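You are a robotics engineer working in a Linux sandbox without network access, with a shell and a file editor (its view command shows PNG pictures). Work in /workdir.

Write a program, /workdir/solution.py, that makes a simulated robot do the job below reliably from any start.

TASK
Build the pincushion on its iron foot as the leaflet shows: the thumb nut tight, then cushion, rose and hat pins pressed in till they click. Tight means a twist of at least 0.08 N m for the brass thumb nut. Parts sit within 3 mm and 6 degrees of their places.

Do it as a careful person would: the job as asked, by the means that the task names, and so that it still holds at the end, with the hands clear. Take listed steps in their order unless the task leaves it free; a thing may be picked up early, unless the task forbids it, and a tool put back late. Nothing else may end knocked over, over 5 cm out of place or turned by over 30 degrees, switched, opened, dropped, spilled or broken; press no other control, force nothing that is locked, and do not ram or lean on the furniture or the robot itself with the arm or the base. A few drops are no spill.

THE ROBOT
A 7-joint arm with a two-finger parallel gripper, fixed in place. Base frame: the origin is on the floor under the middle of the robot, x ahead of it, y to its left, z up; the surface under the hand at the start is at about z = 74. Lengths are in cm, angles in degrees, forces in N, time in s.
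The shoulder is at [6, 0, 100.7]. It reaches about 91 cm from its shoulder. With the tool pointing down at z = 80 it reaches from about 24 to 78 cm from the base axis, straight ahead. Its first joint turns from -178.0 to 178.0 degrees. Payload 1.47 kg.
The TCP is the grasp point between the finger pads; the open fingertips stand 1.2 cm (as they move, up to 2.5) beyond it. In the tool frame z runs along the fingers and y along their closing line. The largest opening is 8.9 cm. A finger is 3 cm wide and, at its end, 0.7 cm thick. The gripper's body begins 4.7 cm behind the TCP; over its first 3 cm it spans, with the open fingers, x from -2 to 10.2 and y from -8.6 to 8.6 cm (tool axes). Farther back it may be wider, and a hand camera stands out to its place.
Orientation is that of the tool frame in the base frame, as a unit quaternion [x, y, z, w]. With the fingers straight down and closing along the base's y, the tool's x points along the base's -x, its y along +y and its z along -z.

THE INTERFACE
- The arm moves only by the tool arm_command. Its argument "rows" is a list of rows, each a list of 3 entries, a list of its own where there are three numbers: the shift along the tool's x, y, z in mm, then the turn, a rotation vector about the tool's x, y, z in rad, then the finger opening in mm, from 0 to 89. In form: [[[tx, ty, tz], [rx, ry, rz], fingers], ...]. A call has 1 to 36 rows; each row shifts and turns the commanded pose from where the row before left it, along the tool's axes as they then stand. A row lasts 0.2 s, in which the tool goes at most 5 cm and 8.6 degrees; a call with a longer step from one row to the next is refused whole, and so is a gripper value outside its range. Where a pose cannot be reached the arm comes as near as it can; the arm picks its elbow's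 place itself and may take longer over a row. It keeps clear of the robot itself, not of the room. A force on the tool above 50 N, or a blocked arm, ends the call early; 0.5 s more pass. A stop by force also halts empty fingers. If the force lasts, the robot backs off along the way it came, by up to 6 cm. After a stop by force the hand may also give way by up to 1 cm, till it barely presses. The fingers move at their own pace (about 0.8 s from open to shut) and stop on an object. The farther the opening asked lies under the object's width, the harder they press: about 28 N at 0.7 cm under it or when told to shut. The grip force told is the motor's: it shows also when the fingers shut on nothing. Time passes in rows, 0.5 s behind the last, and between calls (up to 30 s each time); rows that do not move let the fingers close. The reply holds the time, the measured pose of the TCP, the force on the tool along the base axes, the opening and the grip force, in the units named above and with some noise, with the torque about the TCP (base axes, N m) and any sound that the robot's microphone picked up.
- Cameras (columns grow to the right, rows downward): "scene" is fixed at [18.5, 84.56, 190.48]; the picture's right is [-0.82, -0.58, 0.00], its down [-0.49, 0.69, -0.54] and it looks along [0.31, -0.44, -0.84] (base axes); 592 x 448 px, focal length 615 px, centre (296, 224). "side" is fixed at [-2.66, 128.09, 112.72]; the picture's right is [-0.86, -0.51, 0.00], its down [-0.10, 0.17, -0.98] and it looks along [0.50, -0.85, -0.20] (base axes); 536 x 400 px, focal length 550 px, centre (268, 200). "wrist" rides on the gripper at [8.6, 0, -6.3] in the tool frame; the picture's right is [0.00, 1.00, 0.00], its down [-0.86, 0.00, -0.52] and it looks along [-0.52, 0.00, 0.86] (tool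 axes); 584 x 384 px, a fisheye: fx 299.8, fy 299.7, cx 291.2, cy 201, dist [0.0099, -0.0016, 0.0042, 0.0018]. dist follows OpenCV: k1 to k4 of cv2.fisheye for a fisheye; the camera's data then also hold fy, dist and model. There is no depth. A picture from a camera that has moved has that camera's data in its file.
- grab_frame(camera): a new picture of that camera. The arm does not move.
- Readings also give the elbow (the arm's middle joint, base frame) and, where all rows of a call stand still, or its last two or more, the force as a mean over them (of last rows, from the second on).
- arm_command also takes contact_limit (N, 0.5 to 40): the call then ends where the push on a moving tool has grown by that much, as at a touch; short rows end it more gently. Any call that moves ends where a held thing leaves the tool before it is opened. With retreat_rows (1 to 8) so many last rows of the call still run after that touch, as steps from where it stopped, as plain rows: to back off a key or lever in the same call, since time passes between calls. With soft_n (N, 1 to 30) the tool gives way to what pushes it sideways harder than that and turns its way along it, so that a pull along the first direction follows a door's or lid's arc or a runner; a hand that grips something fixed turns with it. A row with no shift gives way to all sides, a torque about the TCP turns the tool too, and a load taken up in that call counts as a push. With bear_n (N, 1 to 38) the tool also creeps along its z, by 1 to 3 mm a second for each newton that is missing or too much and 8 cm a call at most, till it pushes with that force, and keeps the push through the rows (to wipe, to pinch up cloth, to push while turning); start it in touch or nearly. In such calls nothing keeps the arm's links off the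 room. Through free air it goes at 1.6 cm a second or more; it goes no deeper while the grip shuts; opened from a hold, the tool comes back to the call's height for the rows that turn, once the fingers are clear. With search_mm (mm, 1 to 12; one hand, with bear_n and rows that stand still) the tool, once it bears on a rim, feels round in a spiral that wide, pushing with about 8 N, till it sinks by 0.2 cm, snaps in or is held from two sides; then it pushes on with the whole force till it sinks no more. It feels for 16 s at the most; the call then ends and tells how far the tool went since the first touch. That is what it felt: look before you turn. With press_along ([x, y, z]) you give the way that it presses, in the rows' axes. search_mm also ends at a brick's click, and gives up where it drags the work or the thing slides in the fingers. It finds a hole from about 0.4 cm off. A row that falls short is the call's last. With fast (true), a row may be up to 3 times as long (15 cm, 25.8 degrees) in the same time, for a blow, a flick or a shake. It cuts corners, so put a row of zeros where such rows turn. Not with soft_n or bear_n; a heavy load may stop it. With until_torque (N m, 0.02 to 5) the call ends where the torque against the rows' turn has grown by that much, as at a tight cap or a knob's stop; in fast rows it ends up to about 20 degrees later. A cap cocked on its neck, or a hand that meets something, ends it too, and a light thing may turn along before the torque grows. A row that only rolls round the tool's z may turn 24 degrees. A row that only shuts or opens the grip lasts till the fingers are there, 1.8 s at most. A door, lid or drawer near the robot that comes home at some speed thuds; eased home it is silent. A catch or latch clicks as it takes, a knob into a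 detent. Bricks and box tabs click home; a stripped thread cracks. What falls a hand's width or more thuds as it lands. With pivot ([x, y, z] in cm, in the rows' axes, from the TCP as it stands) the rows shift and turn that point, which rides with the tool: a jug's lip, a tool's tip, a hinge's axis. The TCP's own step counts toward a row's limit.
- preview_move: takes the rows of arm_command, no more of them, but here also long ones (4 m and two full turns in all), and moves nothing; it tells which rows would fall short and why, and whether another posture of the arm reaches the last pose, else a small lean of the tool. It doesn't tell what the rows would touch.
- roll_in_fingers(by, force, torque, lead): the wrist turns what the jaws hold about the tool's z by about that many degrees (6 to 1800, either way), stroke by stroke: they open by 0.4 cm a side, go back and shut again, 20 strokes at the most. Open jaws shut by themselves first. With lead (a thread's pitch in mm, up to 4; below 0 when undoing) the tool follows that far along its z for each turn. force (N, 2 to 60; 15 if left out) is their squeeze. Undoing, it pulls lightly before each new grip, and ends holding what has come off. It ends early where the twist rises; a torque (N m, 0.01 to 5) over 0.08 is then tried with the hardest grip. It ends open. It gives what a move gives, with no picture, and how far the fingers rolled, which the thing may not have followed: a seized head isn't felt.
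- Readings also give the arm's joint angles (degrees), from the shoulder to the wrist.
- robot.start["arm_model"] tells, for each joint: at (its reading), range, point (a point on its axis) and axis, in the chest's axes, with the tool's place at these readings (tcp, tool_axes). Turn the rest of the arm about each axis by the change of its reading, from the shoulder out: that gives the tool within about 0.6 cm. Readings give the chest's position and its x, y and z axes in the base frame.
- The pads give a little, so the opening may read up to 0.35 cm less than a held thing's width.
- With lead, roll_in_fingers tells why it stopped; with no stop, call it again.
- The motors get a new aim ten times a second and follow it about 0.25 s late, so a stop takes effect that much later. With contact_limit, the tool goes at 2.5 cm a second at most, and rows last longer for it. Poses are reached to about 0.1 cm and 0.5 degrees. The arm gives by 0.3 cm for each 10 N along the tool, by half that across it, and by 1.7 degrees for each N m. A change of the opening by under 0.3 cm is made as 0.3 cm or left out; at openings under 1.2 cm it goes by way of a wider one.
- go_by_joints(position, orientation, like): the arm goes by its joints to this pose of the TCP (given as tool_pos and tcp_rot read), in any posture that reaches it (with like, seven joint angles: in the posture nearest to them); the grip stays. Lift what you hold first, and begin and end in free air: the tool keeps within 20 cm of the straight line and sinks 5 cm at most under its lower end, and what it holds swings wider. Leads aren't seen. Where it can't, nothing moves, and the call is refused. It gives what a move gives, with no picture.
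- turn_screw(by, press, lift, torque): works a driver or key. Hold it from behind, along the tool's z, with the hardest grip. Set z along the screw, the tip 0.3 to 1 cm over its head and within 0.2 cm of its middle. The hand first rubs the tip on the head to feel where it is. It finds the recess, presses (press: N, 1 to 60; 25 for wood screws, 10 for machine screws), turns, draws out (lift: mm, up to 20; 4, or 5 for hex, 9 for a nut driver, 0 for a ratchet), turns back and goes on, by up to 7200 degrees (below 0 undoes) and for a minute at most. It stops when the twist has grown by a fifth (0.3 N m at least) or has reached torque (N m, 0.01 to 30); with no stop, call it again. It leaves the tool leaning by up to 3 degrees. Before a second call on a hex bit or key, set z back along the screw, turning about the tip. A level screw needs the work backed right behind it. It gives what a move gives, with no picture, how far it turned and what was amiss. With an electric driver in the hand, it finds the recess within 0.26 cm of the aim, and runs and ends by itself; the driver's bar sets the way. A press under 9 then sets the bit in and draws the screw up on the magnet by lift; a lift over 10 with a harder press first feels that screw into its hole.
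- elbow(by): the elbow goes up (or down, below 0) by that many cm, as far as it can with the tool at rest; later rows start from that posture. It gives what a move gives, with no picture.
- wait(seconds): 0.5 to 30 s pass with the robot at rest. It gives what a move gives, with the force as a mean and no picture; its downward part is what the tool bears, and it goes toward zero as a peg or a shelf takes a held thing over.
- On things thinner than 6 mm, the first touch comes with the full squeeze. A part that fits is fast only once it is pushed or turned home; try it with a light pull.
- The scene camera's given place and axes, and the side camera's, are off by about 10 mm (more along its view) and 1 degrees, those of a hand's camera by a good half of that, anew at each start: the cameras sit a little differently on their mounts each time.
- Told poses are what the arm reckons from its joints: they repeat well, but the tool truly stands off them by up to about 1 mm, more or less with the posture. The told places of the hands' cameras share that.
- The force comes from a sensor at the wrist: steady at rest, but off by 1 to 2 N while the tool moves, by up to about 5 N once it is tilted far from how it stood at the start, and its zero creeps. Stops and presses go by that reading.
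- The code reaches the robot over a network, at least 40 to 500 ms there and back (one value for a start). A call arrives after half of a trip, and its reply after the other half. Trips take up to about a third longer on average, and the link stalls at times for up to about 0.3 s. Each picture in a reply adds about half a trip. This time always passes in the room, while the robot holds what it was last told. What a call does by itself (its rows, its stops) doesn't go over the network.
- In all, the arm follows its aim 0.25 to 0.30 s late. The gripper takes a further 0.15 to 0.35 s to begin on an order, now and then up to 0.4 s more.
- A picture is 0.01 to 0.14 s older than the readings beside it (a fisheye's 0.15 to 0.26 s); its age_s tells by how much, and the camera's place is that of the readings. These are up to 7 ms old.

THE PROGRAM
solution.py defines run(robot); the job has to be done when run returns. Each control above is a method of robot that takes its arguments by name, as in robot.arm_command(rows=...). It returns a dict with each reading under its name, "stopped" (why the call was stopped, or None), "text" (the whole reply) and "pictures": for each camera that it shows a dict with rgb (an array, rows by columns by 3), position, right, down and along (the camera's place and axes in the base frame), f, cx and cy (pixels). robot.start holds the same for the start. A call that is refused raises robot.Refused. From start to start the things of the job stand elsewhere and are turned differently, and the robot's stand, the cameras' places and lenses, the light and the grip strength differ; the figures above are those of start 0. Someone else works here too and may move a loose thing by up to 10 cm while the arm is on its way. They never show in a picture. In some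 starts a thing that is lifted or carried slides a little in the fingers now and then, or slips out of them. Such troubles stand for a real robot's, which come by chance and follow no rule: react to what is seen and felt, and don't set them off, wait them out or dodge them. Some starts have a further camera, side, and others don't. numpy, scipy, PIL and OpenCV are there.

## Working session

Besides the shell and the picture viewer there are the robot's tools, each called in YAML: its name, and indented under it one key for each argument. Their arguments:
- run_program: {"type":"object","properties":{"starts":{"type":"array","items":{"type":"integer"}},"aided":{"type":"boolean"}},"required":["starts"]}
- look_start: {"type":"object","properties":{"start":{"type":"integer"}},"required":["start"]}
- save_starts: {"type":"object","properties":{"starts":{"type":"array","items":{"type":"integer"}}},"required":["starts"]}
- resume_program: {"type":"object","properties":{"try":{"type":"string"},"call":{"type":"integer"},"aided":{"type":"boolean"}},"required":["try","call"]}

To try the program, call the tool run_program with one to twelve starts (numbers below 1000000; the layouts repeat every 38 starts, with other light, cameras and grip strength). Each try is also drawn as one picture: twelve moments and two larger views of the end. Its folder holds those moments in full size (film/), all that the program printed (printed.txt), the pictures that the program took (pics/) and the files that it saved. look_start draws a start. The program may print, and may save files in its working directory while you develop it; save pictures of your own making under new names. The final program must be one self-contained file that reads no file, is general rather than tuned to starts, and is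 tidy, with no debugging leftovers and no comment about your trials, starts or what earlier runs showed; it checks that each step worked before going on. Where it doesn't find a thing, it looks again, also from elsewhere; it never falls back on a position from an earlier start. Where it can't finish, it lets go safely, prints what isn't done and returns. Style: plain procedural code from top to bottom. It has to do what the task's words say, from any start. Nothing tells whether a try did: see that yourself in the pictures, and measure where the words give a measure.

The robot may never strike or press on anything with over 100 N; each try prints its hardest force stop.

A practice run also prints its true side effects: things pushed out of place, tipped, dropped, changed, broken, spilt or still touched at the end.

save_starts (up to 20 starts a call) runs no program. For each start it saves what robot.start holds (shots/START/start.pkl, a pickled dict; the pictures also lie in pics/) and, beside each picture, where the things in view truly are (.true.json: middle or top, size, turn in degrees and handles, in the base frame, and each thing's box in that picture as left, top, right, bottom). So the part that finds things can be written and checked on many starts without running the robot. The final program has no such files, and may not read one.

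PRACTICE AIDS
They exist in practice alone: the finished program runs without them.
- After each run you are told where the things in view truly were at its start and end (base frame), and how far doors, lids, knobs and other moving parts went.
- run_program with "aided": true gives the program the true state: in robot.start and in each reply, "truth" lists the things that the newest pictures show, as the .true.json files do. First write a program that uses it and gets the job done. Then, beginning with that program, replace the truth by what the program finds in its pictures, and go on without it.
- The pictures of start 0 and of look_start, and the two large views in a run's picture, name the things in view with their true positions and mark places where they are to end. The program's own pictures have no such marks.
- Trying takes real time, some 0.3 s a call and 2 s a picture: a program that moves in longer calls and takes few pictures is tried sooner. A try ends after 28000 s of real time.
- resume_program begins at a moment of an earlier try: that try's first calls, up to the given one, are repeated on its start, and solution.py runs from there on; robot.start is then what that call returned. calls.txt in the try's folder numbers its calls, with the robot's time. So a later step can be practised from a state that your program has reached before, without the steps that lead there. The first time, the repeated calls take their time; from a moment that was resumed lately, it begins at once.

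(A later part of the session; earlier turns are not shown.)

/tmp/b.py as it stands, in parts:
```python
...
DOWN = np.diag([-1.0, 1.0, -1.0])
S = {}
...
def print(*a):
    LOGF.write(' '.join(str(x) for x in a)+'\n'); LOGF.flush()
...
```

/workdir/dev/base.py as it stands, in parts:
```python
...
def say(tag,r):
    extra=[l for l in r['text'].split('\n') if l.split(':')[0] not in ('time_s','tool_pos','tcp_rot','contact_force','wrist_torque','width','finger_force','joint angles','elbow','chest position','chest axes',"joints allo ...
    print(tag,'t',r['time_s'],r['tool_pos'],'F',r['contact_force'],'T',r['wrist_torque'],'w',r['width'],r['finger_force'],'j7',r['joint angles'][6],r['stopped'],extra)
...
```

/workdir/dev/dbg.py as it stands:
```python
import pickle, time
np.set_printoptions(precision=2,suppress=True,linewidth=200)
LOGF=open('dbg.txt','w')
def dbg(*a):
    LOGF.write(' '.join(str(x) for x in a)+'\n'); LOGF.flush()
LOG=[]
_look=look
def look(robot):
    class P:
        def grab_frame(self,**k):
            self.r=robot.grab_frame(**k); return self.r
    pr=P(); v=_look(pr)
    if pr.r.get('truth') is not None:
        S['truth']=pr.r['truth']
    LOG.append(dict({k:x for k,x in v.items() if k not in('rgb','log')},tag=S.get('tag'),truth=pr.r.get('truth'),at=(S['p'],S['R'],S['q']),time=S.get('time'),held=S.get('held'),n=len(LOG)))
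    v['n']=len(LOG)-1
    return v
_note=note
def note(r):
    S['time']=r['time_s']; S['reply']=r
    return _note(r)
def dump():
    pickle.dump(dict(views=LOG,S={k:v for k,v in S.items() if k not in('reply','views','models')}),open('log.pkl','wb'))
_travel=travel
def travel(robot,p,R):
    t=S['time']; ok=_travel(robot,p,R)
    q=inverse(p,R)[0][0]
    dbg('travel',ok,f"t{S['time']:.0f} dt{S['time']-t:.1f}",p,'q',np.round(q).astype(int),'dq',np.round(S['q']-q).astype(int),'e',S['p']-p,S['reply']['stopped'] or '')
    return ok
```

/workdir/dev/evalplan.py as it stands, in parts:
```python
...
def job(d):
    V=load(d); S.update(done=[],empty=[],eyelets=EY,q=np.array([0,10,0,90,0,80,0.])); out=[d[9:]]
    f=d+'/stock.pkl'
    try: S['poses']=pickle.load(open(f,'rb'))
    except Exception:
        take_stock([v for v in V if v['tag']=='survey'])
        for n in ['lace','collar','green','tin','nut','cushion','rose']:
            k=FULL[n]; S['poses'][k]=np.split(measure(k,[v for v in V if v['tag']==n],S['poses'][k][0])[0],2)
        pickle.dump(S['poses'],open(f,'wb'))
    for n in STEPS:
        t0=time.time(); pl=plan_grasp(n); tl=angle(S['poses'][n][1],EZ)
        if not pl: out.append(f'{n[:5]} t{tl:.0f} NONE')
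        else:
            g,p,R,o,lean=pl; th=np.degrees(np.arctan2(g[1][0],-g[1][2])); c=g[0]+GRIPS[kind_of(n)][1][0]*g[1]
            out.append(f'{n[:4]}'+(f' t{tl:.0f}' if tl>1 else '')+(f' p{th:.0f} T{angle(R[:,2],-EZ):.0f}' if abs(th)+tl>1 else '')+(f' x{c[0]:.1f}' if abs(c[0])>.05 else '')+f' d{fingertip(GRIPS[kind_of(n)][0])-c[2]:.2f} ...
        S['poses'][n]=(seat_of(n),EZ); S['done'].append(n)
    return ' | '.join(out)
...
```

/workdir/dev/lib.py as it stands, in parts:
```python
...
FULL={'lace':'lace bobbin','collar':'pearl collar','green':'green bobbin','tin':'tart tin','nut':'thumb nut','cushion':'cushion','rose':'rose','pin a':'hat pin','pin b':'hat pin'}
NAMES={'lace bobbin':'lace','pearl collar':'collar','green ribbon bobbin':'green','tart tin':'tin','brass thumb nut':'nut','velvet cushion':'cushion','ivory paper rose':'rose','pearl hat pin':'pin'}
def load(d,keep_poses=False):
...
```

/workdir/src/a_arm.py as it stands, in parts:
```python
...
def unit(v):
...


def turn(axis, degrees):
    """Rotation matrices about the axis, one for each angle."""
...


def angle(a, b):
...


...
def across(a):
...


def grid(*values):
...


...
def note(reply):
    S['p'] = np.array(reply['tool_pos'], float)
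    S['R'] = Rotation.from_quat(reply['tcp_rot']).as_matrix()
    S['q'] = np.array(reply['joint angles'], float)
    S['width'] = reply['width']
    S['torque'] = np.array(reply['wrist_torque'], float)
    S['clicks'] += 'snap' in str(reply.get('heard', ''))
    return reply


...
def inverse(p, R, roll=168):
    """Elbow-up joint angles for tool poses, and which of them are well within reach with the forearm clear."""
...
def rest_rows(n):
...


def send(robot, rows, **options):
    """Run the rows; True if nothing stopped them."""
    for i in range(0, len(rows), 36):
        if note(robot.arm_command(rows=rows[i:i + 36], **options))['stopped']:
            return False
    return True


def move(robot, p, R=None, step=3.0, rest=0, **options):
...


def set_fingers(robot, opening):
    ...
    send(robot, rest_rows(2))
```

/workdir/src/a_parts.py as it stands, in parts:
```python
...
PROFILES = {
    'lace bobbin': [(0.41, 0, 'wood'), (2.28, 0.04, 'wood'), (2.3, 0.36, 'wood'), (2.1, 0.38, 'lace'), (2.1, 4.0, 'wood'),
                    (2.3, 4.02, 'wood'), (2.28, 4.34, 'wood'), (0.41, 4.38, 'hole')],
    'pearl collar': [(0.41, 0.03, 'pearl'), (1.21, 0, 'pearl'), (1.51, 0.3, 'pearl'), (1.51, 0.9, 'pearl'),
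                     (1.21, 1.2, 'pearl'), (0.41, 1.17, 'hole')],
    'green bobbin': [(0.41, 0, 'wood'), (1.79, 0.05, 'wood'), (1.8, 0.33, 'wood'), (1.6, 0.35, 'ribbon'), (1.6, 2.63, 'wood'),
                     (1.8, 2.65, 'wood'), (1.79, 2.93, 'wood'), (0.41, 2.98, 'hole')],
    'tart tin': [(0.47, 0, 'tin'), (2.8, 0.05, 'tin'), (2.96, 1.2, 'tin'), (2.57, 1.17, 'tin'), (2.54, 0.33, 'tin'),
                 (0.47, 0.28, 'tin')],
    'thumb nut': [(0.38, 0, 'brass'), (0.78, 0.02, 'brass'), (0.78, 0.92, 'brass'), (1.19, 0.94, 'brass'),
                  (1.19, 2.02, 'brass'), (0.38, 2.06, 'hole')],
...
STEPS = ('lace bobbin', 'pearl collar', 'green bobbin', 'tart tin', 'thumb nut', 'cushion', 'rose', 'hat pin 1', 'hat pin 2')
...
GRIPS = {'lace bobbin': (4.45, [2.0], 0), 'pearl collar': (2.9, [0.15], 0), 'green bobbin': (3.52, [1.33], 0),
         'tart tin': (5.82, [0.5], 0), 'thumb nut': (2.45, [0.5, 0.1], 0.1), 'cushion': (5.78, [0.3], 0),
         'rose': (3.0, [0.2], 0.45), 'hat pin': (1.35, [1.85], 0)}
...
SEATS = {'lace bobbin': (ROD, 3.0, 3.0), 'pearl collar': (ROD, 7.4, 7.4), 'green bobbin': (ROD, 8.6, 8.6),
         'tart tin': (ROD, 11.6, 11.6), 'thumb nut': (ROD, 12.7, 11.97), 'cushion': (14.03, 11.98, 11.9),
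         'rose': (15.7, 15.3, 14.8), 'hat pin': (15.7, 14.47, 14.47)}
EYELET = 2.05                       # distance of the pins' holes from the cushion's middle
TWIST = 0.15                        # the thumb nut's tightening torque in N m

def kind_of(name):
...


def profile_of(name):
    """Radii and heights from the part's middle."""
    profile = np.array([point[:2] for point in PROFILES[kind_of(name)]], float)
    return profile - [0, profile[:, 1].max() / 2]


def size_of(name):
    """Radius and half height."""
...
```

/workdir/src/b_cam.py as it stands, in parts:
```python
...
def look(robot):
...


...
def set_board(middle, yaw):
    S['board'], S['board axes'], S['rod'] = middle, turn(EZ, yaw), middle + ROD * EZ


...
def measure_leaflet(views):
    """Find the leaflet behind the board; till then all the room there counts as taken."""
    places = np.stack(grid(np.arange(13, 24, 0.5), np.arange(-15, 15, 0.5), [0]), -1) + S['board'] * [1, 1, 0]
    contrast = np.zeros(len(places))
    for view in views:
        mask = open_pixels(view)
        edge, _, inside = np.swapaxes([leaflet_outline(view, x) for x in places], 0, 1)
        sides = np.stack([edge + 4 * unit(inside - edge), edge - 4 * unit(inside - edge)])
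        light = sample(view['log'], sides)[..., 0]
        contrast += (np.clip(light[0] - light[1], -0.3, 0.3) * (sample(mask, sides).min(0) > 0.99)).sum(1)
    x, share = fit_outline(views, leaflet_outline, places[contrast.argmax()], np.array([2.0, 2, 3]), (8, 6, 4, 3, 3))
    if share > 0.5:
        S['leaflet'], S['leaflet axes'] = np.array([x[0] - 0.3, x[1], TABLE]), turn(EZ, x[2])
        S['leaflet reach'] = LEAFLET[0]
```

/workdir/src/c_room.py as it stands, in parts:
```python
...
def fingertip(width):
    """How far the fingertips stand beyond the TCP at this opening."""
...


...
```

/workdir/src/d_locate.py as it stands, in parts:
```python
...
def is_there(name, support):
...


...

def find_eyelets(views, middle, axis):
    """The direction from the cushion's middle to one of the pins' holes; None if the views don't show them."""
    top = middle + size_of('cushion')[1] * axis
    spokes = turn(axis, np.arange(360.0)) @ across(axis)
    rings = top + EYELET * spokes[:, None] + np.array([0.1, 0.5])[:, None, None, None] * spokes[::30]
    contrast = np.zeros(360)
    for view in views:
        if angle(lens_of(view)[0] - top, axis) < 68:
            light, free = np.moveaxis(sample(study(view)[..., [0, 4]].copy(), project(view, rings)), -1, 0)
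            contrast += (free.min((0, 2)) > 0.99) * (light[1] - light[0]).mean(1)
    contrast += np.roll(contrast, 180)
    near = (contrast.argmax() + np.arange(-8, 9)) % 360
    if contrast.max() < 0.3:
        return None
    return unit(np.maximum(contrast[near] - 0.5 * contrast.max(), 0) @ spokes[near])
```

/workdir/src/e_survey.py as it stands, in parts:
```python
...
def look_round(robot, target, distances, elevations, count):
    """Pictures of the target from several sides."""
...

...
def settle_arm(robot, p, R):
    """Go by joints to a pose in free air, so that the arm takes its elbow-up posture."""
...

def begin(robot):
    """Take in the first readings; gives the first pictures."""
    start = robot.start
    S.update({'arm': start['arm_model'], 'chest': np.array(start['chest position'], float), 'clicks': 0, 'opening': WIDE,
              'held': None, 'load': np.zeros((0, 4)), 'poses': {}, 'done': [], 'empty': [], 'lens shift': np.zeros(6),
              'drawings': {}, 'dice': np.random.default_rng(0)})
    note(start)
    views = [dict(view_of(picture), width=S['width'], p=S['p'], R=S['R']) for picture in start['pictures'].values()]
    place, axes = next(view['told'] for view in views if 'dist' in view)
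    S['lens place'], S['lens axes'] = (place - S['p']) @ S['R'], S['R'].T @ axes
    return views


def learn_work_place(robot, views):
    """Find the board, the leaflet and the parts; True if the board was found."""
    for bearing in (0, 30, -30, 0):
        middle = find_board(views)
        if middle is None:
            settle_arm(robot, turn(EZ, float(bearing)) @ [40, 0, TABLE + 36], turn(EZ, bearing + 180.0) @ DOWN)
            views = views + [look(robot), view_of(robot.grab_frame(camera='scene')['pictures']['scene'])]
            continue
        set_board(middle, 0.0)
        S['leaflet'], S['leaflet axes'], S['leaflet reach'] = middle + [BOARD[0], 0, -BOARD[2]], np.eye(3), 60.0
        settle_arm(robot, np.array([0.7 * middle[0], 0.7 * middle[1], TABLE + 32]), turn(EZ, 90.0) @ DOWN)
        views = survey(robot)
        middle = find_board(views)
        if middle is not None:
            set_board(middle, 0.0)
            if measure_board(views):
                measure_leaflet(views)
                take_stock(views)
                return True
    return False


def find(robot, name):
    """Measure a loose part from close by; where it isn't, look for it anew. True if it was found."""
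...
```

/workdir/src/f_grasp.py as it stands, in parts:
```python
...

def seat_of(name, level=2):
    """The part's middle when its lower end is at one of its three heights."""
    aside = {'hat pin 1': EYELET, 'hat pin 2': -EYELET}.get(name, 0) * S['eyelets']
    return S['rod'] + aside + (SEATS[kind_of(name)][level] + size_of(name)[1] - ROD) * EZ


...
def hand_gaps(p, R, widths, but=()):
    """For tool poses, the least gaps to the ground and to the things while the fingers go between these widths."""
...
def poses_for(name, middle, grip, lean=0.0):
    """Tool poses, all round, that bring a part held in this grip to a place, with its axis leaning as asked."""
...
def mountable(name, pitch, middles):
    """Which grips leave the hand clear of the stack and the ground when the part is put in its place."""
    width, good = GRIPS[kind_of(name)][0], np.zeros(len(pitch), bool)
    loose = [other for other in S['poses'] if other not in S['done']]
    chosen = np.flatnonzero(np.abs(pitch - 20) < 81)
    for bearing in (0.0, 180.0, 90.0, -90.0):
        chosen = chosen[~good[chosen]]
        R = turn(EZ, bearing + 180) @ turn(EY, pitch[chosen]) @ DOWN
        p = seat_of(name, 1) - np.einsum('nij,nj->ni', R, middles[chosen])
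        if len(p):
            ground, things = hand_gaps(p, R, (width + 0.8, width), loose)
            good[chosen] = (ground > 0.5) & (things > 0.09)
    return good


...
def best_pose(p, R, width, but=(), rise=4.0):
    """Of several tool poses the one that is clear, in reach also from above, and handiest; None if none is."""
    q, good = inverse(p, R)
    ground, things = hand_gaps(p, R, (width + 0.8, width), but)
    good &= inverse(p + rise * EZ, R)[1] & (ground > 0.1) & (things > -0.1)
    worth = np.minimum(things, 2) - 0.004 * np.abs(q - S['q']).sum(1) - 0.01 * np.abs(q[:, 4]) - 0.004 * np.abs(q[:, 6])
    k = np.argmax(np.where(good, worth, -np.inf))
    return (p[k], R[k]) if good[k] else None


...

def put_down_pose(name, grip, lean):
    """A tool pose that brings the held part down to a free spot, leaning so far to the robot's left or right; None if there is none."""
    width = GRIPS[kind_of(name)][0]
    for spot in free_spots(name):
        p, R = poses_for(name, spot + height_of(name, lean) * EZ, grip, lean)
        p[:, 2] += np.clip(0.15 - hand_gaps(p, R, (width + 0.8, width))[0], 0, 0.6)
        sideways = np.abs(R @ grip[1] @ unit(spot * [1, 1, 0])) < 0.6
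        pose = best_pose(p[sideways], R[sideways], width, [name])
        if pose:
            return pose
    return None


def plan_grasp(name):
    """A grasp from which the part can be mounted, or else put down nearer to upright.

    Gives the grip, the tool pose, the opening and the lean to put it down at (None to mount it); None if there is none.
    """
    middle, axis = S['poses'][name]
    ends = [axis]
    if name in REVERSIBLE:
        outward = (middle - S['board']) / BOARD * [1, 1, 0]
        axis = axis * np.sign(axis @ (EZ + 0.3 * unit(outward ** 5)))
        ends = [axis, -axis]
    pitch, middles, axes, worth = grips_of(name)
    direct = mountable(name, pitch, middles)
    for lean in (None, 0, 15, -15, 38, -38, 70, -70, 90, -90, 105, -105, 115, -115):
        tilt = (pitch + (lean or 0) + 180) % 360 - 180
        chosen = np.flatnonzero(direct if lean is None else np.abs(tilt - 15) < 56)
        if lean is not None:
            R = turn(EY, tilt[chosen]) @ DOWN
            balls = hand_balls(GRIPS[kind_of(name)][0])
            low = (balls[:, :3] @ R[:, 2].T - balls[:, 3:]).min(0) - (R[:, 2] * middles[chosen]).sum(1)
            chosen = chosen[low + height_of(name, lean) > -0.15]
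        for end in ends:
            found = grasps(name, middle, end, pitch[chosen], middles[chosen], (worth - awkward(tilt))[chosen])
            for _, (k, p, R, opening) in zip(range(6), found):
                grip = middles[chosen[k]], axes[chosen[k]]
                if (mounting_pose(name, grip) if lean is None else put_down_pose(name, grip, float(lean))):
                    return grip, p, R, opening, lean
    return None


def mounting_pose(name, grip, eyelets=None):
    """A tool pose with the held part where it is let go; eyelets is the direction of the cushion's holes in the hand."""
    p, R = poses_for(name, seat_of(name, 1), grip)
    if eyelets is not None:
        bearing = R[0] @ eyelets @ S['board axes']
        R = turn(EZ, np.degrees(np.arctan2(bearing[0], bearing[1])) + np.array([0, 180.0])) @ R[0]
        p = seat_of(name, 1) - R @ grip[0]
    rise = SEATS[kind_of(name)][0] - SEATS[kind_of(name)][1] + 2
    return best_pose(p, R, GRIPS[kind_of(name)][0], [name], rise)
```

```bash
cd /workdir && cat > src/g_job.py <<'E'


# ---------------------------------------------------------------- handling the parts

def hold(name, grip):
    """Note the part in the hand: its middle and axis in the tool frame."""
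    radius, half = size_of(name)
    rim = radius * turn(grip[1], np.arange(0, 360, 30.0)) @ across(grip[1])
    points = np.vstack([grip[0] + end * grip[1] + np.vstack([rim, 0 * EZ]) for end in (-half, 0, half)])
    S.update(held=name, grip=grip, load=np.c_[points, np.zeros(len(points))])
    S['poses'].pop(name, None)


def holds(name):
    return abs(S['width'] - width_of(name)) < 0.45


def close_on(robot, name):
    """Shut the fingers; True if they stop at the part's width."""
    set_fingers(robot, width_of(name) - (0.9 if name == 'rose' else 1.35))
    send(robot, rest_rows(2))
    return holds(name)


def let_go(robot):
    """Open the fingers a little and draw the hand back."""
    R = S['R']
    if S['held'] and holds(S['held']):
        S['poses'][S['held']] = S['p'] + R @ S['grip'][0], R @ S['grip'][1]
    S.update(held=None, load=np.zeros((0, 4)))
    set_fingers(robot, max(S['opening'], S['width'] + 0.9))
    move(robot, S['p'] - 1.0 * R[:, 2] + 0.3 * EZ, R, step=0.5)
    move(robot, S['p'] + 5 * unit(EZ - R[:, 2]), R, step=1.5)


def pick_up(robot, name, grip, p, R, opening):
    """Take a loose part by the planned grasp and lift it; True if it is in the hand."""
    set_fingers(robot, opening)
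    if not travel(robot, p - 4 * R[:, 2], R):
        return False
    known = np.concatenate(S['poses'][name])
    pose, support = fit(name, [look(robot)], known, np.pad(R.T * [[0.07], [0.15], [0.07]], (0, 3)))
    shift = (pose - known)[:3] @ R
    if not is_there(name, 1.2 * support) or abs(shift[1]) > 0.35 or np.linalg.norm(shift) > 0.8:
        return False
    p = p + shift[1] * R[:, 1]
    if move(robot, p - 0.8 * R[:, 2], R, step=0.5, contact_limit=3):
        move(robot, p, R, step=0.2, rest=2, contact_limit=3)
    if np.linalg.norm(S['p'] - p) < 0.25 and close_on(robot, name):
        hold(name, grip)
        if move(robot, p + 1.5 * EZ, R, step=0.4):
            move(robot, p + 4 * EZ, R, step=1.2)
        if holds(name):
            return True
    S['opening'] = opening
    let_go(robot)
    return False


def see_grip(robot, name):
    """Measure how the part truly sits in the fingers."""
    view = look(robot)
    p, R = view['p'], view['R']
    middle, axis = S['grip']
    spread = np.pad(R.T * [[0.3], [0.08], [0.3]], (0, 3))
    spread[3, 3:] = R @ np.cross(EY, axis) * 0.15
    pose, support = fit(name, [view], np.r_[p + R @ middle, R @ axis], spread)
    if angle(pose[3:], R @ axis) < (15 if name == 'rose' else 2.5):
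        spread[3] = 0
        pose, support = fit(name, [view], np.r_[pose[:3], R @ axis], 0.4 * spread)
    if is_there(name, 1.5 * support):
        hold(name, ((pose[:3] - p) @ R * [1, 0, 1], unit(pose[3:] @ R * [1, 0, 1])))


def line_up(robot, name, lean=None):
    """Bring the held part over its place, or with a lean over a free spot, and check the grip there.

    Gives the tool pose at which to let it go; None if there is none or the part is lost.
    """
    rim, release, _ = SEATS[kind_of(name)]
    for looks in range(5):
        pose = mounting_pose(name, S['grip']) if lean is None else put_down_pose(name, S['grip'], lean)
        if not pose or not holds(name):
            break
        over = pose[0] + (rim - release + 1.8 if lean is None else 3) * EZ
        if looks and np.linalg.norm(S['p'] - over) < 1 and angle(S['R'].T, pose[1].T).max() < 5:
            return pose
        if travel(robot, over, pose[1]):
            see_grip(robot, name)
    return None


def put_down(robot, name, lean):
    """Set the held part down on a free spot, at this lean if that can be done."""
    for lean in (lean,) + LEANS:
        pose = holds(name) and line_up(robot, name, lean)
        if pose:
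            move(robot, pose[0] + 0.7 * EZ, pose[1], step=0.4, contact_limit=3)
            move(robot, pose[0] - 0.5 * EZ, pose[1], step=0.08, contact_limit=1.5)
            break
    else:
        if holds(name):
            move(robot, S['p'] * [1, 1, 0] + TABLE * EZ, step=0.3, contact_limit=3)
    let_go(robot)


# ---------------------------------------------------------------- putting a part on the stack

def spiral(pitch, reach):
    """Level offsets that cover a disc evenly, the nearest first."""
    i, j = grid(np.arange(-8, 9), np.arange(-8, 9))
    offsets = pitch * np.stack([i + j / 2, j * 0.75 ** 0.5, 0 * i], 1)
    size = np.linalg.norm(offsets, axis=1)
    order = np.argsort(size + 1e-3 * np.arctan2(offsets[:, 1], offsets[:, 0]))
    return offsets[order[size[order] <= reach]]


def poke(robot, rim, R, depth):
    """Go down gently from just over this tool position; gives how far under it the tool gets."""
    if S['p'][2] < rim[2] + 0.3:
        move(robot, S['p'] * [1, 1, 0] + (rim[2] + 0.45) * EZ, R, step=0.4)
    move(robot, rim + 0.45 * EZ, R, step=0.4, rest=2)
    move(robot, rim - depth * EZ, R, step=0.08, contact_limit=2)
    return rim[2] - S['p'][2]


def feed_in(robot, name, rim, R):
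    """Feel with light touches for the spot where the held part sinks past its rim; True once it has.

    rim is the tool's position at which the part would touch the rim.
    """
    depth = {'thumb nut': 0.5, 'rose': 0.45, 'hat pin': 0.6}.get(kind_of(name), 0.8)
    offsets, sunk = spiral(0.17, 0.7 if name == 'rose' else 0.46), []
    for offset in offsets:
        sunk.append(poke(robot, rim + offset, R, depth))
        if not holds(name) or sunk[-1] > depth - 0.12:
            return holds(name)
        k = np.argmax(sunk)
        if len(sunk) > 2 and sunk[k] - np.median(sunk) > 0.28:
            again = poke(robot, rim + offsets[k], R, depth)
            if again > sunk[k] - 0.1:
                return holds(name)
            sunk[k] = again
    return False


def slide_down(robot, name, height, R):
    """Guide the held part down till the tool is at this height, working it free where it catches."""
    line = S['p'] * [1, 1, 0]
    for offset in spiral(0.07, 0.2):
        move(robot, line + offset + S['p'][2] * EZ, R, step=0.2)
        if S['p'][2] < height + 0.8 or move(robot, line + offset + (height + 0.6) * EZ, R, step=0.3, contact_limit=3):
            move(robot, line + offset + (height - 0.3) * EZ, R, step=0.1, contact_limit=3)
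        if not holds(name) or S['p'][2] < height + 0.25:
            return
        move(robot, S['p'] + 0.25 * EZ, R, step=0.25)


def press(robot, name, **options):
    """Push straight down, harder step by step, till the part clicks; then ease off."""
    down = (-EZ @ S['R']).tolist()
    for force in (16, 22, 26, 30, 35) if name == 'cushion' else (6, 9, 12, 16, 20, 25):
        if not S['clicks']:
            send(robot, rest_rows(8), bear_n=force, press_along=down, **options)
    send(robot, rest_rows(8), bear_n=1, press_along=down, **options)


def mount(robot, name):
    """Bring the held part to its place and let it go there, or set it down again; False if it was set down."""
    rim, release, _ = SEATS[kind_of(name)]
    for _ in range(2):
        pose = line_up(robot, name)
        if not pose:
            break
        p, R = pose
        if feed_in(robot, name, p + (rim - release) * EZ, R):
            if kind_of(name) == 'hat pin':
                press(robot, name, soft_n=1)
            elif name not in ('thumb nut', 'rose'):
                slide_down(robot, name, p[2], R)
            let_go(robot)
            return True
        move(robot, S['p'] * [1, 1, 0] + (p[2] + rim - release + 1.8) * EZ, R, step=0.4)
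    lost = not holds(name)
    put_down(robot, name, 0)
    return lost


# ---------------------------------------------------------------- making a part fast

def see_on_stack(robot, name):
    """Look for the part in or over its place; gives its middle (None if it isn't there) and the pictures."""
    seat, highest = seat_of(name), seat_of(name, 0)
    set_fingers(robot, WIDE)
    S['poses'][name] = seat, EZ
    views = look_round(robot, seat, [14, 17, 20], [35, 50, 65], 3)
    for height in np.arange(0, highest[2] - seat[2], 0.7):
        pose, support = fit(name, views, np.r_[seat + height * EZ, EZ], np.diag([0.2, 0.2, 0.25, 0, 0, 0]))
        if is_there(name, 1.2 * support) and np.linalg.norm((pose[:3] - seat)[:2]) < 0.6 and pose[2] > seat[2] - 0.35:
            S['poses'][name] = pose[:3], EZ
            return pose[:3], views
    del S['poses'][name]
    return None, views


def reach_down(robot, name, tips, width):
    """Go straight down over the stack till the fingertips are at this point or touch; gives the pose aimed at."""
    p, R = poses_for(name, tips, (fingertip(width) * EZ, -EZ))
    handy = inverse(p, R, 70)[1]
    pose = best_pose(p[handy], R[handy], width, [name])
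    set_fingers(robot, width and width + 1.1)
    if not pose or not travel(robot, pose[0] + 3.5 * EZ, pose[1]):
        return None
    if move(robot, pose[0] + 0.9 * EZ, pose[1], step=0.3, contact_limit=3):
        move(robot, *pose, step=0.1, rest=2, contact_limit=2)
    return pose


def take_from_above(robot, name, middle):
    """Take hold of a part on the stack with the tool on its axis; True if it is in the hand."""
    bite = {'cushion': 2.0, 'pearl collar': 0.9, 'tart tin': 0.7}.get(name, 1.0)
    pose = reach_down(robot, name, middle + (size_of(name)[1] - bite) * EZ, width_of(name))
    if pose and abs(S['p'][2] - pose[0][2]) < 0.25 and close_on(robot, name):
        hold(name, ((middle - S['p']) @ S['R'] * EZ, -EZ))
    return S['held'] == name


def press_from_above(robot, name, middle):
    """Press a part home with the shut fingertips."""
    pose = reach_down(robot, name, middle + (size_of(name)[1] - 0.4) * EZ, 0)
    if pose and S['p'][2] < pose[0][2] + 0.9:
        press(robot, name)
    move(robot, S['p'] + 3 * EZ, step=1)


def screw_down(robot, height):
    """Start the held nut on its thread, run it down and tighten it; True if the twist rose with the tool at this height."""
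    send(robot, [[[0, 0, 0], [0, 0, 0.15], 10 * S['opening']]] * 10, bear_n=4)
    for _ in range(6):
        room = S['p'][2] - height + 0.15
        if room < 0.03 or not close_on(robot, 'thumb nut'):
            break
        reply = note(robot.roll_in_fingers(by=min(360 * room / PITCH, 1800), force=20, torque=TWIST, lead=10 * PITCH))
        S['opening'] = S['width']
        if 'twist' in str(reply['stopped']):
            return abs(S['p'][2] - height) < 0.3
    return False


def secure(robot, name):
    """Look at a part on the stack and do what it still needs, till it is seen to sit right; True once it does."""
    seat, tight = seat_of(name), False
    for _ in range(7):
        middle, views = see_on_stack(robot, name)
        if middle is None:
            return False
        high, skew = middle[2] - seat[2], 0.0
        if name in STEPS[:6]:
            S['rod'] = S['rod'] + (middle - S['rod']) * [1, 1, 0] * (1 if name == 'cushion' else 0.4)
        if name == 'cushion':
            eyelets = find_eyelets(views, middle, EZ)
            if eyelets is None:
                continue
            S['eyelets'] = eyelets * np.sign(eyelets @ S['board axes'][:, 1])
            skew = np.degrees(np.arcsin(S['eyelets'] @ S['board axes'][:, 0]))
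        if name in STEPS[5:] and not S['clicks'] and abs(skew) < 2:
            press_from_above(robot, name, middle)
        elif high < 0.27 and abs(skew) < 2 and (tight or name != 'thumb nut'):
            return True
        elif name in STEPS[6:]:
            S['clicks'] = 0
        else:
            if take_from_above(robot, name, np.r_[S['rod'][:2], middle[2]]):
                if name == 'thumb nut':
                    tight = screw_down(robot, S['p'][2] - high)
                elif high > 0.27:
                    slide_down(robot, name, S['p'][2] - high, S['R'])
                else:
                    move(robot, S['p'], turn(EZ, skew) @ S['R'], rest=3)
            let_go(robot)
    return False


# ---------------------------------------------------------------- the job

def do_step(robot, name):
    """Find a part, take it, mount it and make it fast, again where something goes amiss; True once it sits right."""
    for _ in range(10):
        if not find(robot, name):
            return secure(robot, name)
        S['clicks'] = 0
        plan = plan_grasp(name)
        if not plan or not pick_up(robot, name, *plan[:4]):
            continue
        if plan[4] is not None:
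            put_down(robot, name, plan[4])
        elif mount(robot, name) and secure(robot, name):
            return True
    return False


def withdraw(robot):
    """Set down what is still in the hand and take the hand well clear of the work."""
    if S['held']:
        put_down(robot, S['held'], 0)
    set_fingers(robot, WIDE)
    if not travel(robot, *waiting_pose()):
        move(robot, S['p'] + 8 * EZ, step=1.5)


def run(robot):
    views = begin(robot)
    try:
        if learn_work_place(robot, views):
            for name in STEPS:
                if not do_step(robot, name):
                    break
                S['done'].append(name)
    except robot.Refused as refusal:
        print('The robot refused a call:', refusal)
    withdraw(robot)
    left = [name for name in STEPS if name not in S['done']]
    print('Not done: ' + ', '.join(left) if left else 'The pincushion is built.')
E
python3 - <<'E'
import re
def sub(f,a,b,n=1):
    s=open(f).read(); assert a in s,(f,a); open(f,'w').write(s.replace(a,b))
f='src/f_grasp.py'
s=open(f).read()
s=s[:s.index('def mounting_pose')]+'''def mounting_pose(name, grip):
    """A tool pose with the held part where it is let go on the stack; None if there is none."""
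    rim, release, _ = SEATS[kind_of(name)]
    return best_pose(*poses_for(name, seat_of(name, 1), grip), width_of(name), [name], rim - release + 2)
'''
s=s.replace("GRIPS[kind_of(name)][0]","width_of(name)")
s=s.replace("for lean in (None, 0, 15, -15, 38, -38, 70, -70, 90, -90, 105, -105, 115, -115):","for lean in (None,) + LEANS:")
s=s.replace("put_down_pose(name, grip, float(lean))","put_down_pose(name, grip, lean)")
s=s.replace("\ndef seat_of(","\nLEANS = (0, 15, -15, 38, -38, 70, -70, 90, -90, 105, -105, 115, -115)   # at which a part may be put down, the best first\n\n\ndef seat_of(")
s=s.replace('''    q, good = inverse(p, R)
    ground, things = hand_gaps(p, R, (width + 0.8, width), but)''','''    if not len(p):
        return None
    q, good = inverse(p, R)
    ground, things = hand_gaps(p, R, (width + 0.8, width), but)''')
open(f,'w').write(s)
sub('src/a_parts.py',"TWIST = 0.15 ","PITCH = 0.125                       # pitch of the rod's thread\nTWIST = 0.15 ")
sub('src/a_parts.py',"def profile_of(name):","def width_of(name):\n    return GRIPS[kind_of(name)][0]\n\n\ndef profile_of(name):")
sub('src/b_cam.py','''    S['board'], S['board axes'], S['rod'] = middle, turn(EZ, yaw), middle + ROD * EZ
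''','''    """Note the board's pose; till the leaflet is measured, all the room behind the board counts as taken by it."""
    S['board'], S['board axes'], S['rod'], S['eyelets'] = middle, turn(EZ, yaw), middle + ROD * EZ, turn(EZ, yaw) @ EY
    S['leaflet'], S['leaflet axes'], S['leaflet reach'] = middle + [BOARD[0], 0, -BOARD[2]], np.eye(3), 60.0
''')
sub('src/b_cam.py','''"""Find the leaflet behind the board; till then all the room there counts as taken."""''','''"""Find the leaflet behind the board."""''')
sub('src/e_survey.py','''        S['leaflet'], S['leaflet axes'], S['leaflet reach'] = middle + [BOARD[0], 0, -BOARD[2]], np.eye(3), 60.0
        settle_arm(robot, np.array([0.7 * middle[0], 0.7 * middle[1], TABLE + 32]), turn(EZ, 90.0) @ DOWN)
''','''        settle_arm(robot, *waiting_pose())
''')
sub('src/e_survey.py','''def begin(robot):''','''def waiting_pose():
    """A tool pose high over the table, between the robot and the board."""
    return S['board'] * [0.7, 0.7, 0] + (TABLE + 32) * EZ, turn(EZ, 90.0) @ DOWN


def begin(robot):''')
sub('src/e_survey.py','''    note(start)
''','''    note(start)
    set_board(S['chest'] * [1, 1, 0] + [70, 0, TABLE + BOARD[2]], 0.0)
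''')
E
cat > dev/tail.py <<'E'
TN={'lace bobbin':'lace bobbin','pearl collar':'pearl collar','green bobbin':'green ribbon bobbin','tart tin':'tart tin','thumb nut':'brass thumb nut','cushion':'velvet cushion','rose':'ivory paper rose','hat pin':'pearl hat pin'}
def tru(name,near):
    c=[t for t in S.get('truth') or [] if t['name']==TN[kind_of(name)]]
    if not c: return ''
    t=min(c,key=lambda t:np.linalg.norm(np.array(t['centre'])-near))
    return f"err {near-np.array(t['centre'])} true {t['centre']} tilt {t.get('tilt')} yaw {t.get('yaw')}"
def fmt(x):
    if isinstance(x,dict): return 'view'
    if isinstance(x,(tuple,list)): return '('+', '.join(fmt(y) for y in x)+')' if len(x)<8 else f'[{len(x)}]'
    if isinstance(x,np.ndarray) and x.shape==(3,3): return f'R(z{x[:,2]},x{x[:,0]})'
    if isinstance(x,float): return f'{x:.2f}'
    return str(x)
DEPTH=[0]
def wrap(fn,extra=None,quiet=False):
    f=globals()[fn]
    def g(*a,**k):
        args=[x for x in a if not hasattr(x,'arm_command')]
        old=S.get('tag'); S['tag']=fn+(':'+args[0] if args and isinstance(args[0],str) else '')
        if not quiet: dbg('  '*DEPTH[0]+f"> {fn} t{S.get('time',0):.0f} call {CALLS[0]}",args[0] if args and isinstance(args[0],str) else '')
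        DEPTH[0]+=1; t0=time.process_time()
        try: r=f(*a,**k)
        finally: DEPTH[0]-=1; S['tag']=old
        dbg('  '*DEPTH[0]+f"< {fn} t{S.get('time',0):.0f} cpu{time.process_time()-t0:.1f}",fmt(r),extra(r,*args) if extra else '')
        return r
    globals()[fn]=g
def state(*a):
    r=S['reply']; return f"p {S['p']} F {r['contact_force']} T {r['wrist_torque']} w {S['width']} clicks {S['clicks']}"
def x_find(r,name): return f"{fmt(S['poses'][name])} {tru(name,S['poses'][name][0])}" if name in S['poses'] else ''
def x_grip(r,name):
    v=LOG[-1]; return f"grip {fmt(S['grip'])} w {S['width']} tilt {angle(v['R']@S['grip'][1],EZ):.1f} {tru(name,v['p']+v['R']@S['grip'][0])}"
_fit=fit
def fit(name,views,pose,*a,**k):
    r=_fit(name,views,pose,*a,**k)
    if S.get('tag','').split(':')[0] in ('see_grip','pick_up','see_on_stack'):
        dbg('  '*DEPTH[0]+'fit',[v.get('n') for v in views],'shift',r[0][:3]-pose[:3],f'turn {angle(r[0][3:],pose[3:]):.1f} support {r[1]:.2f} / {SUPPORT[kind_of(name)][1]}','before:',tru(name,pose[:3])[:24])
        FITS.append(dict(tag=S['tag'],name=name,views=[v.get('n') for v in views],start=pose,got=r,poses=dict(S['poses']),grip=S.get('grip')))
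    return r
FITS=[]; CALLS=[0]
for fn in ('learn_work_place','survey','do_step','pick_up','line_up','put_down','feed_in','mount','secure','withdraw'): wrap(fn,(lambda r,*a: '') )
for fn in ('slide_down','press','screw_down','press_from_above','take_from_above'): wrap(fn,state)
for fn in ('poke','close_on','reach_down','let_go'): wrap(fn,state,True)
wrap('find',x_find); wrap('see_grip',x_grip,True); wrap('plan_grasp',None,True); wrap('measure',None,True) if 0 else None
wrap('take_stock',lambda r,*a:' '.join(f"{k}{v[0]}" for k,v in S['poses'].items() if k not in S['done']),True)
wrap('see_on_stack',lambda r,name:(f"seat{r[0]-seat_of(name)} "+tru(name,r[0])) if r[0] is not None else tru(name,seat_of(name)))
wrap('find_eyelets',None,True)
class Spy:
    def __init__(s,r): s.r=r; s.start=r.start; s.Refused=r.Refused
    def __getattr__(s,n):
        f=getattr(s.r,n)
        def g(**k):
            r=f(**k); CALLS[0]+=1
            if n=='roll_in_fingers' or r.get('heard') or (r.get('stopped') and not S.get('tag','').startswith('poke')):
                dbg('  '*DEPTH[0]+'!',n,{a:b for a,b in k.items() if a!='rows'},r.get('tool_pos'),'F',r.get('contact_force'),'T',r.get('wrist_torque'),str(r.get('stopped'))[:70],r.get('heard') or '', r['text'][-260:].replace('\n',' | ') if n=='roll_in_fingers' else '')
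            return r
        return g
_run=run
def run(robot):
    try: _run(Spy(robot))
    finally:
        S['fits']=FITS; dump()
    print(f"t {S['time']:.0f}")
E
python3 - <<'E'
s=open('/workdir/dev/dbg.py').read()
s=s.replace("('reply','views','models')","('reply','views','drawings')")
s=s.replace("""    dbg('travel',ok""","""    if not ok or np.abs(S['q']-q).max()>25: dbg('    '*2+'travel',ok""")
open('/workdir/dev/dbg.py','w').write(s)
E
python3 build.py dev/dbg.py dev/tail.py && python3 dev/evalplan.py 'runs/013_start4[01]'
```

```text
1521 lines
start40 | lace d0.80 | pear d0.58 | gree d1.80 | tart d0.90 | thum t179 p-130 T51 x-1.2 d0.09 LEAN105 | cush d1.00 | rose d0.80 | hat  d1.30 | hat  d1.80
start41 | lace d0.80 | pear d0.58 | gree t21 p20 T1 d1.80 | tart d0.90 | thum d1.30 | cush t26 p20 T16 x-0.8 d0.70 | rose d0.80 | hat  d1.30 | hat  d1.80
```

run_program:
  starts: [0,7,18,21]
  aided: true

```text
start 0: the program ran to its end; ended at 1653 s after 677 calls; force stops 0; side effects: none; picture: runs/017_start0/film.png
truly, at the start (base frame, cm): lace bobbin middle [61.4, 42.5, 77.3], turned -100.0 degrees; pearl collar middle [55.1, 48.5, 75.7], turned 18.0 degrees; green ribbon bobbin middle [71.8, 25.5, 76.6], turned -177.0 degrees; tart tin middle [68.8, 17.4, 75.7], turned -7.0 degrees; brass thumb nut middle [73.2, 9.7, 75.0], turned 106.0 degrees; velvet cushion middle [64.9, -2.6, 75.9], turned 142.0 degrees; ivory paper rose middle [47.3, 51.9, 76.2], turned 146.0 degrees; pearl hat pin middle [54.0, 8.5, 78.4], turned -90.0 degrees; pearl hat pin middle [54.0, 3.7, 78.4], turned -90.0 degrees; cream t-shirt middle [59.3, -34.1, 77.2], its own corners (two of the hem, then the upper outer ends) [[51.4, -34.5, 74.1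], [58.6, -33.7, 74.1], [64.2, -43.9, 74.1], [53.8, -26.4, 74.1]], the middle of its top edge [67.7, -36.3, 74.5], 21% lying open
truly, at the end (base frame, cm): lace bobbin middle [59.5, 28.0, 80.3], turned -115.0 degrees; pearl collar middle [59.5, 28.0, 83.1], turned 48.0 degrees; green ribbon bobbin middle [59.5, 28.0, 85.2], turned -168.0 degrees; tart tin middle [59.5, 28.0, 87.3], turned 36.0 degrees; brass thumb nut middle [59.5, 28.0, 88.1], turned -19.0 degrees; velvet cushion middle [59.5, 28.0, 88.9], turned -90.0 degrees; ivory paper rose middle [47.3, 51.9, 76.2], turned 146.0 degrees; pearl hat pin middle [54.0, 8.5, 78.4], turned -90.0 degrees; pearl hat pin middle [54.0, 3.7, 78.4], turned -90.0 degrees; iron foot middle [59.5, 28.0, 81.7], turned -91.0 degrees; lilac project board middle [59.5, 28.0, 75.3], turned -90.0 degrees
Not done: rose, hat pin 1, hat pin 2
t 1654

start 7: the program ran to its end; ended at 765 s after 313 calls; force stops 0; side effects: none; picture: runs/017_start7/film.png
truly, at the start (base frame, cm): lace bobbin middle [58.1, 53.4, 76.2], turned -152.0 degrees; pearl collar middle [54.3, 36.8, 75.7], turned 85.0 degrees; green ribbon bobbin middle [53.7, 31.4, 76.6], turned -127.0 degrees; tart tin middle [65.5, 11.0, 75.7], turned -90.0 degrees; brass thumb nut middle [71.7, 2.9, 76.1], turned 121.0 degrees; velvet cushion middle [67.1, -4.9, 77.0], turned -126.0 degrees; ivory paper rose middle [44.0, 30.1, 75.1], turned 147.0 degrees; pearl hat pin middle [54.0, 3.5, 78.4], turned -90.0 degrees; pearl hat pin middle [54.0, -1.3, 78.4], turned -90.0 degrees; iron foot middle [59.5, 23.0, 81.7], turned -90.0 degrees; lilac project board middle [59.5, 23.0, 75.3], turned -90.0 degrees
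truly, at the end (base frame, cm): lace bobbin middle [59.5, 23.0, 80.3], turned -172.0 degrees; pearl collar middle [59.5, 22.9, 83.1], turned 55.0 degrees; green ribbon bobbin middle [59.5, 23.0, 85.2], turned 175.0 degrees; tart tin middle [66.7, 27.2, 76.2], turned -33.0 degrees; brass thumb nut middle [71.7, 2.9, 76.1], turned 121.0 degrees; velvet cushion middle [67.1, -4.9, 77.0], turned -126.0 degrees; ivory paper rose middle [44.0, 30.1, 75.1], turned 147.0 degrees; pearl hat pin middle [54.0, 3.5, 78.4], turned -90.0 degrees; pearl hat pin middle [54.0, -1.3, 78.4], turned -90.0 degrees; iron foot middle [59.5, 23.0, 81.7], turned -90.0 degrees; lilac project board middle [59.5, 23.0, 75.3], turned -90.0 degrees
Not done: tart tin, thumb nut, cushion, rose, hat pin 1, hat pin 2
t 765

start 18: the program ran to its end; ended at 827 s after 341 calls; force stops 0; side effects: none; picture: runs/017_start18/film.png
truly, at the start (base frame, cm): lace bobbin middle [67.3, 34.7, 77.3], turned -9.0 degrees; pearl collar middle [65.3, 16.0, 75.7], turned -133.0 degrees; green ribbon bobbin middle [71.8, 19.5, 76.6], turned 3.0 degrees; tart tin middle [66.9, -4.6, 75.7], turned -95.0 degrees; brass thumb nut middle [65.5, -12.5, 76.1], turned -90.0 degrees; velvet cushion middle [54.5, -4.0, 77.0], turned -90.0 degrees; ivory paper rose middle [42.9, 13.2, 75.1], turned -96.0 degrees; pearl hat pin middle [54.0, -11.5, 78.4], turned -90.0 degrees; pearl hat pin middle [54.0, -16.3, 78.4], turned -90.0 degrees; iron foot middle [59.5, 8.0, 81.7], turned -90.0 degrees; lilac project board middle [59.5, 8.0, 75.3], turned -90.0 degrees
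truly, at the end (base frame, cm): lace bobbin middle [59.5, 8.0, 80.3], turned -22.0 degrees; pearl collar middle [59.5, 8.0, 83.1], turned -163.0 degrees; green ribbon bobbin middle [59.4, 8.0, 85.2], turned -21.0 degrees; tart tin middle [69.8, 8.1, 75.7], turned -108.0 degrees; brass thumb nut middle [65.5, -12.5, 76.1], turned -90.0 degrees; velvet cushion middle [54.5, -4.0, 77.0], turned -90.0 degrees; ivory paper rose middle [42.9, 13.2, 75.1], turned -96.0 degrees; pearl hat pin middle [54.0, -11.5, 78.4], turned -90.0 degrees; pearl hat pin middle [54.0, -16.3, 78.4], turned -90.0 degrees; iron foot middle [59.5, 8.0, 81.7], turned -90.0 degrees; lilac project board middle [59.5, 8.0, 75.3], turned -90.0 degrees
Not done: tart tin, thumb nut, cushion, rose, hat pin 1, hat pin 2
t 827

start 21: the program ran to its end; ended at 815 s after 372 calls; force stops 0; side effects: none; picture: runs/017_start21/film.png
truly, at the start (base frame, cm): lace bobbin middle [69.2, 13.0, 77.3], turned -83.0 degrees; pearl collar middle [63.9, 29.0, 75.7], turned -176.0 degrees; green ribbon bobbin middle [68.9, 4.2, 76.6], turned -120.0 degrees; tart tin middle [65.5, -4.0, 75.7], turned -90.0 degrees; brass thumb nut middle [69.0, -12.5, 76.1], turned -94.0 degrees; velvet cushion middle [62.5, -19.4, 77.0], turned 20.0 degrees; ivory paper rose middle [43.6, 20.3, 75.1], turned 73.0 degrees; pearl hat pin middle [54.0, -11.5, 78.4], turned -90.0 degrees; pearl hat pin middle [54.0, -16.3, 78.4], turned -90.0 degrees; iron foot middle [59.5, 8.0, 81.7], turned -90.0 degrees; lilac project board middle [59.5, 8.0, 75.3], turned -90.0 degrees
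truly, at the end (base frame, cm): lace bobbin middle [59.6, 7.9, 80.3], turned -93.0 degrees; pearl collar middle [59.6, 7.9, 83.1], turned 168.0 degrees; green ribbon bobbin middle [59.5, 8.0, 85.2], turned -128.0 degrees; tart tin middle [69.5, 9.7, 75.7], turned -83.0 degrees; brass thumb nut middle [69.0, -12.5, 76.1], turned -94.0 degrees; velvet cushion middle [62.5, -19.4, 77.0], turned 20.0 degrees; ivory paper rose middle [43.6, 20.3, 75.1], turned 73.0 degrees; pearl hat pin middle [54.0, -11.5, 78.4], turned -90.0 degrees; pearl hat pin middle [54.0, -16.3, 78.4], turned -90.0 degrees; iron foot middle [59.6, 8.0, 81.7], turned -90.0 degrees; lilac project board middle [59.5, 8.0, 75.3], turned -90.0 degrees
Not done: tart tin, thumb nut, cushion, rose, hat pin 1, hat pin 2
t 815
```

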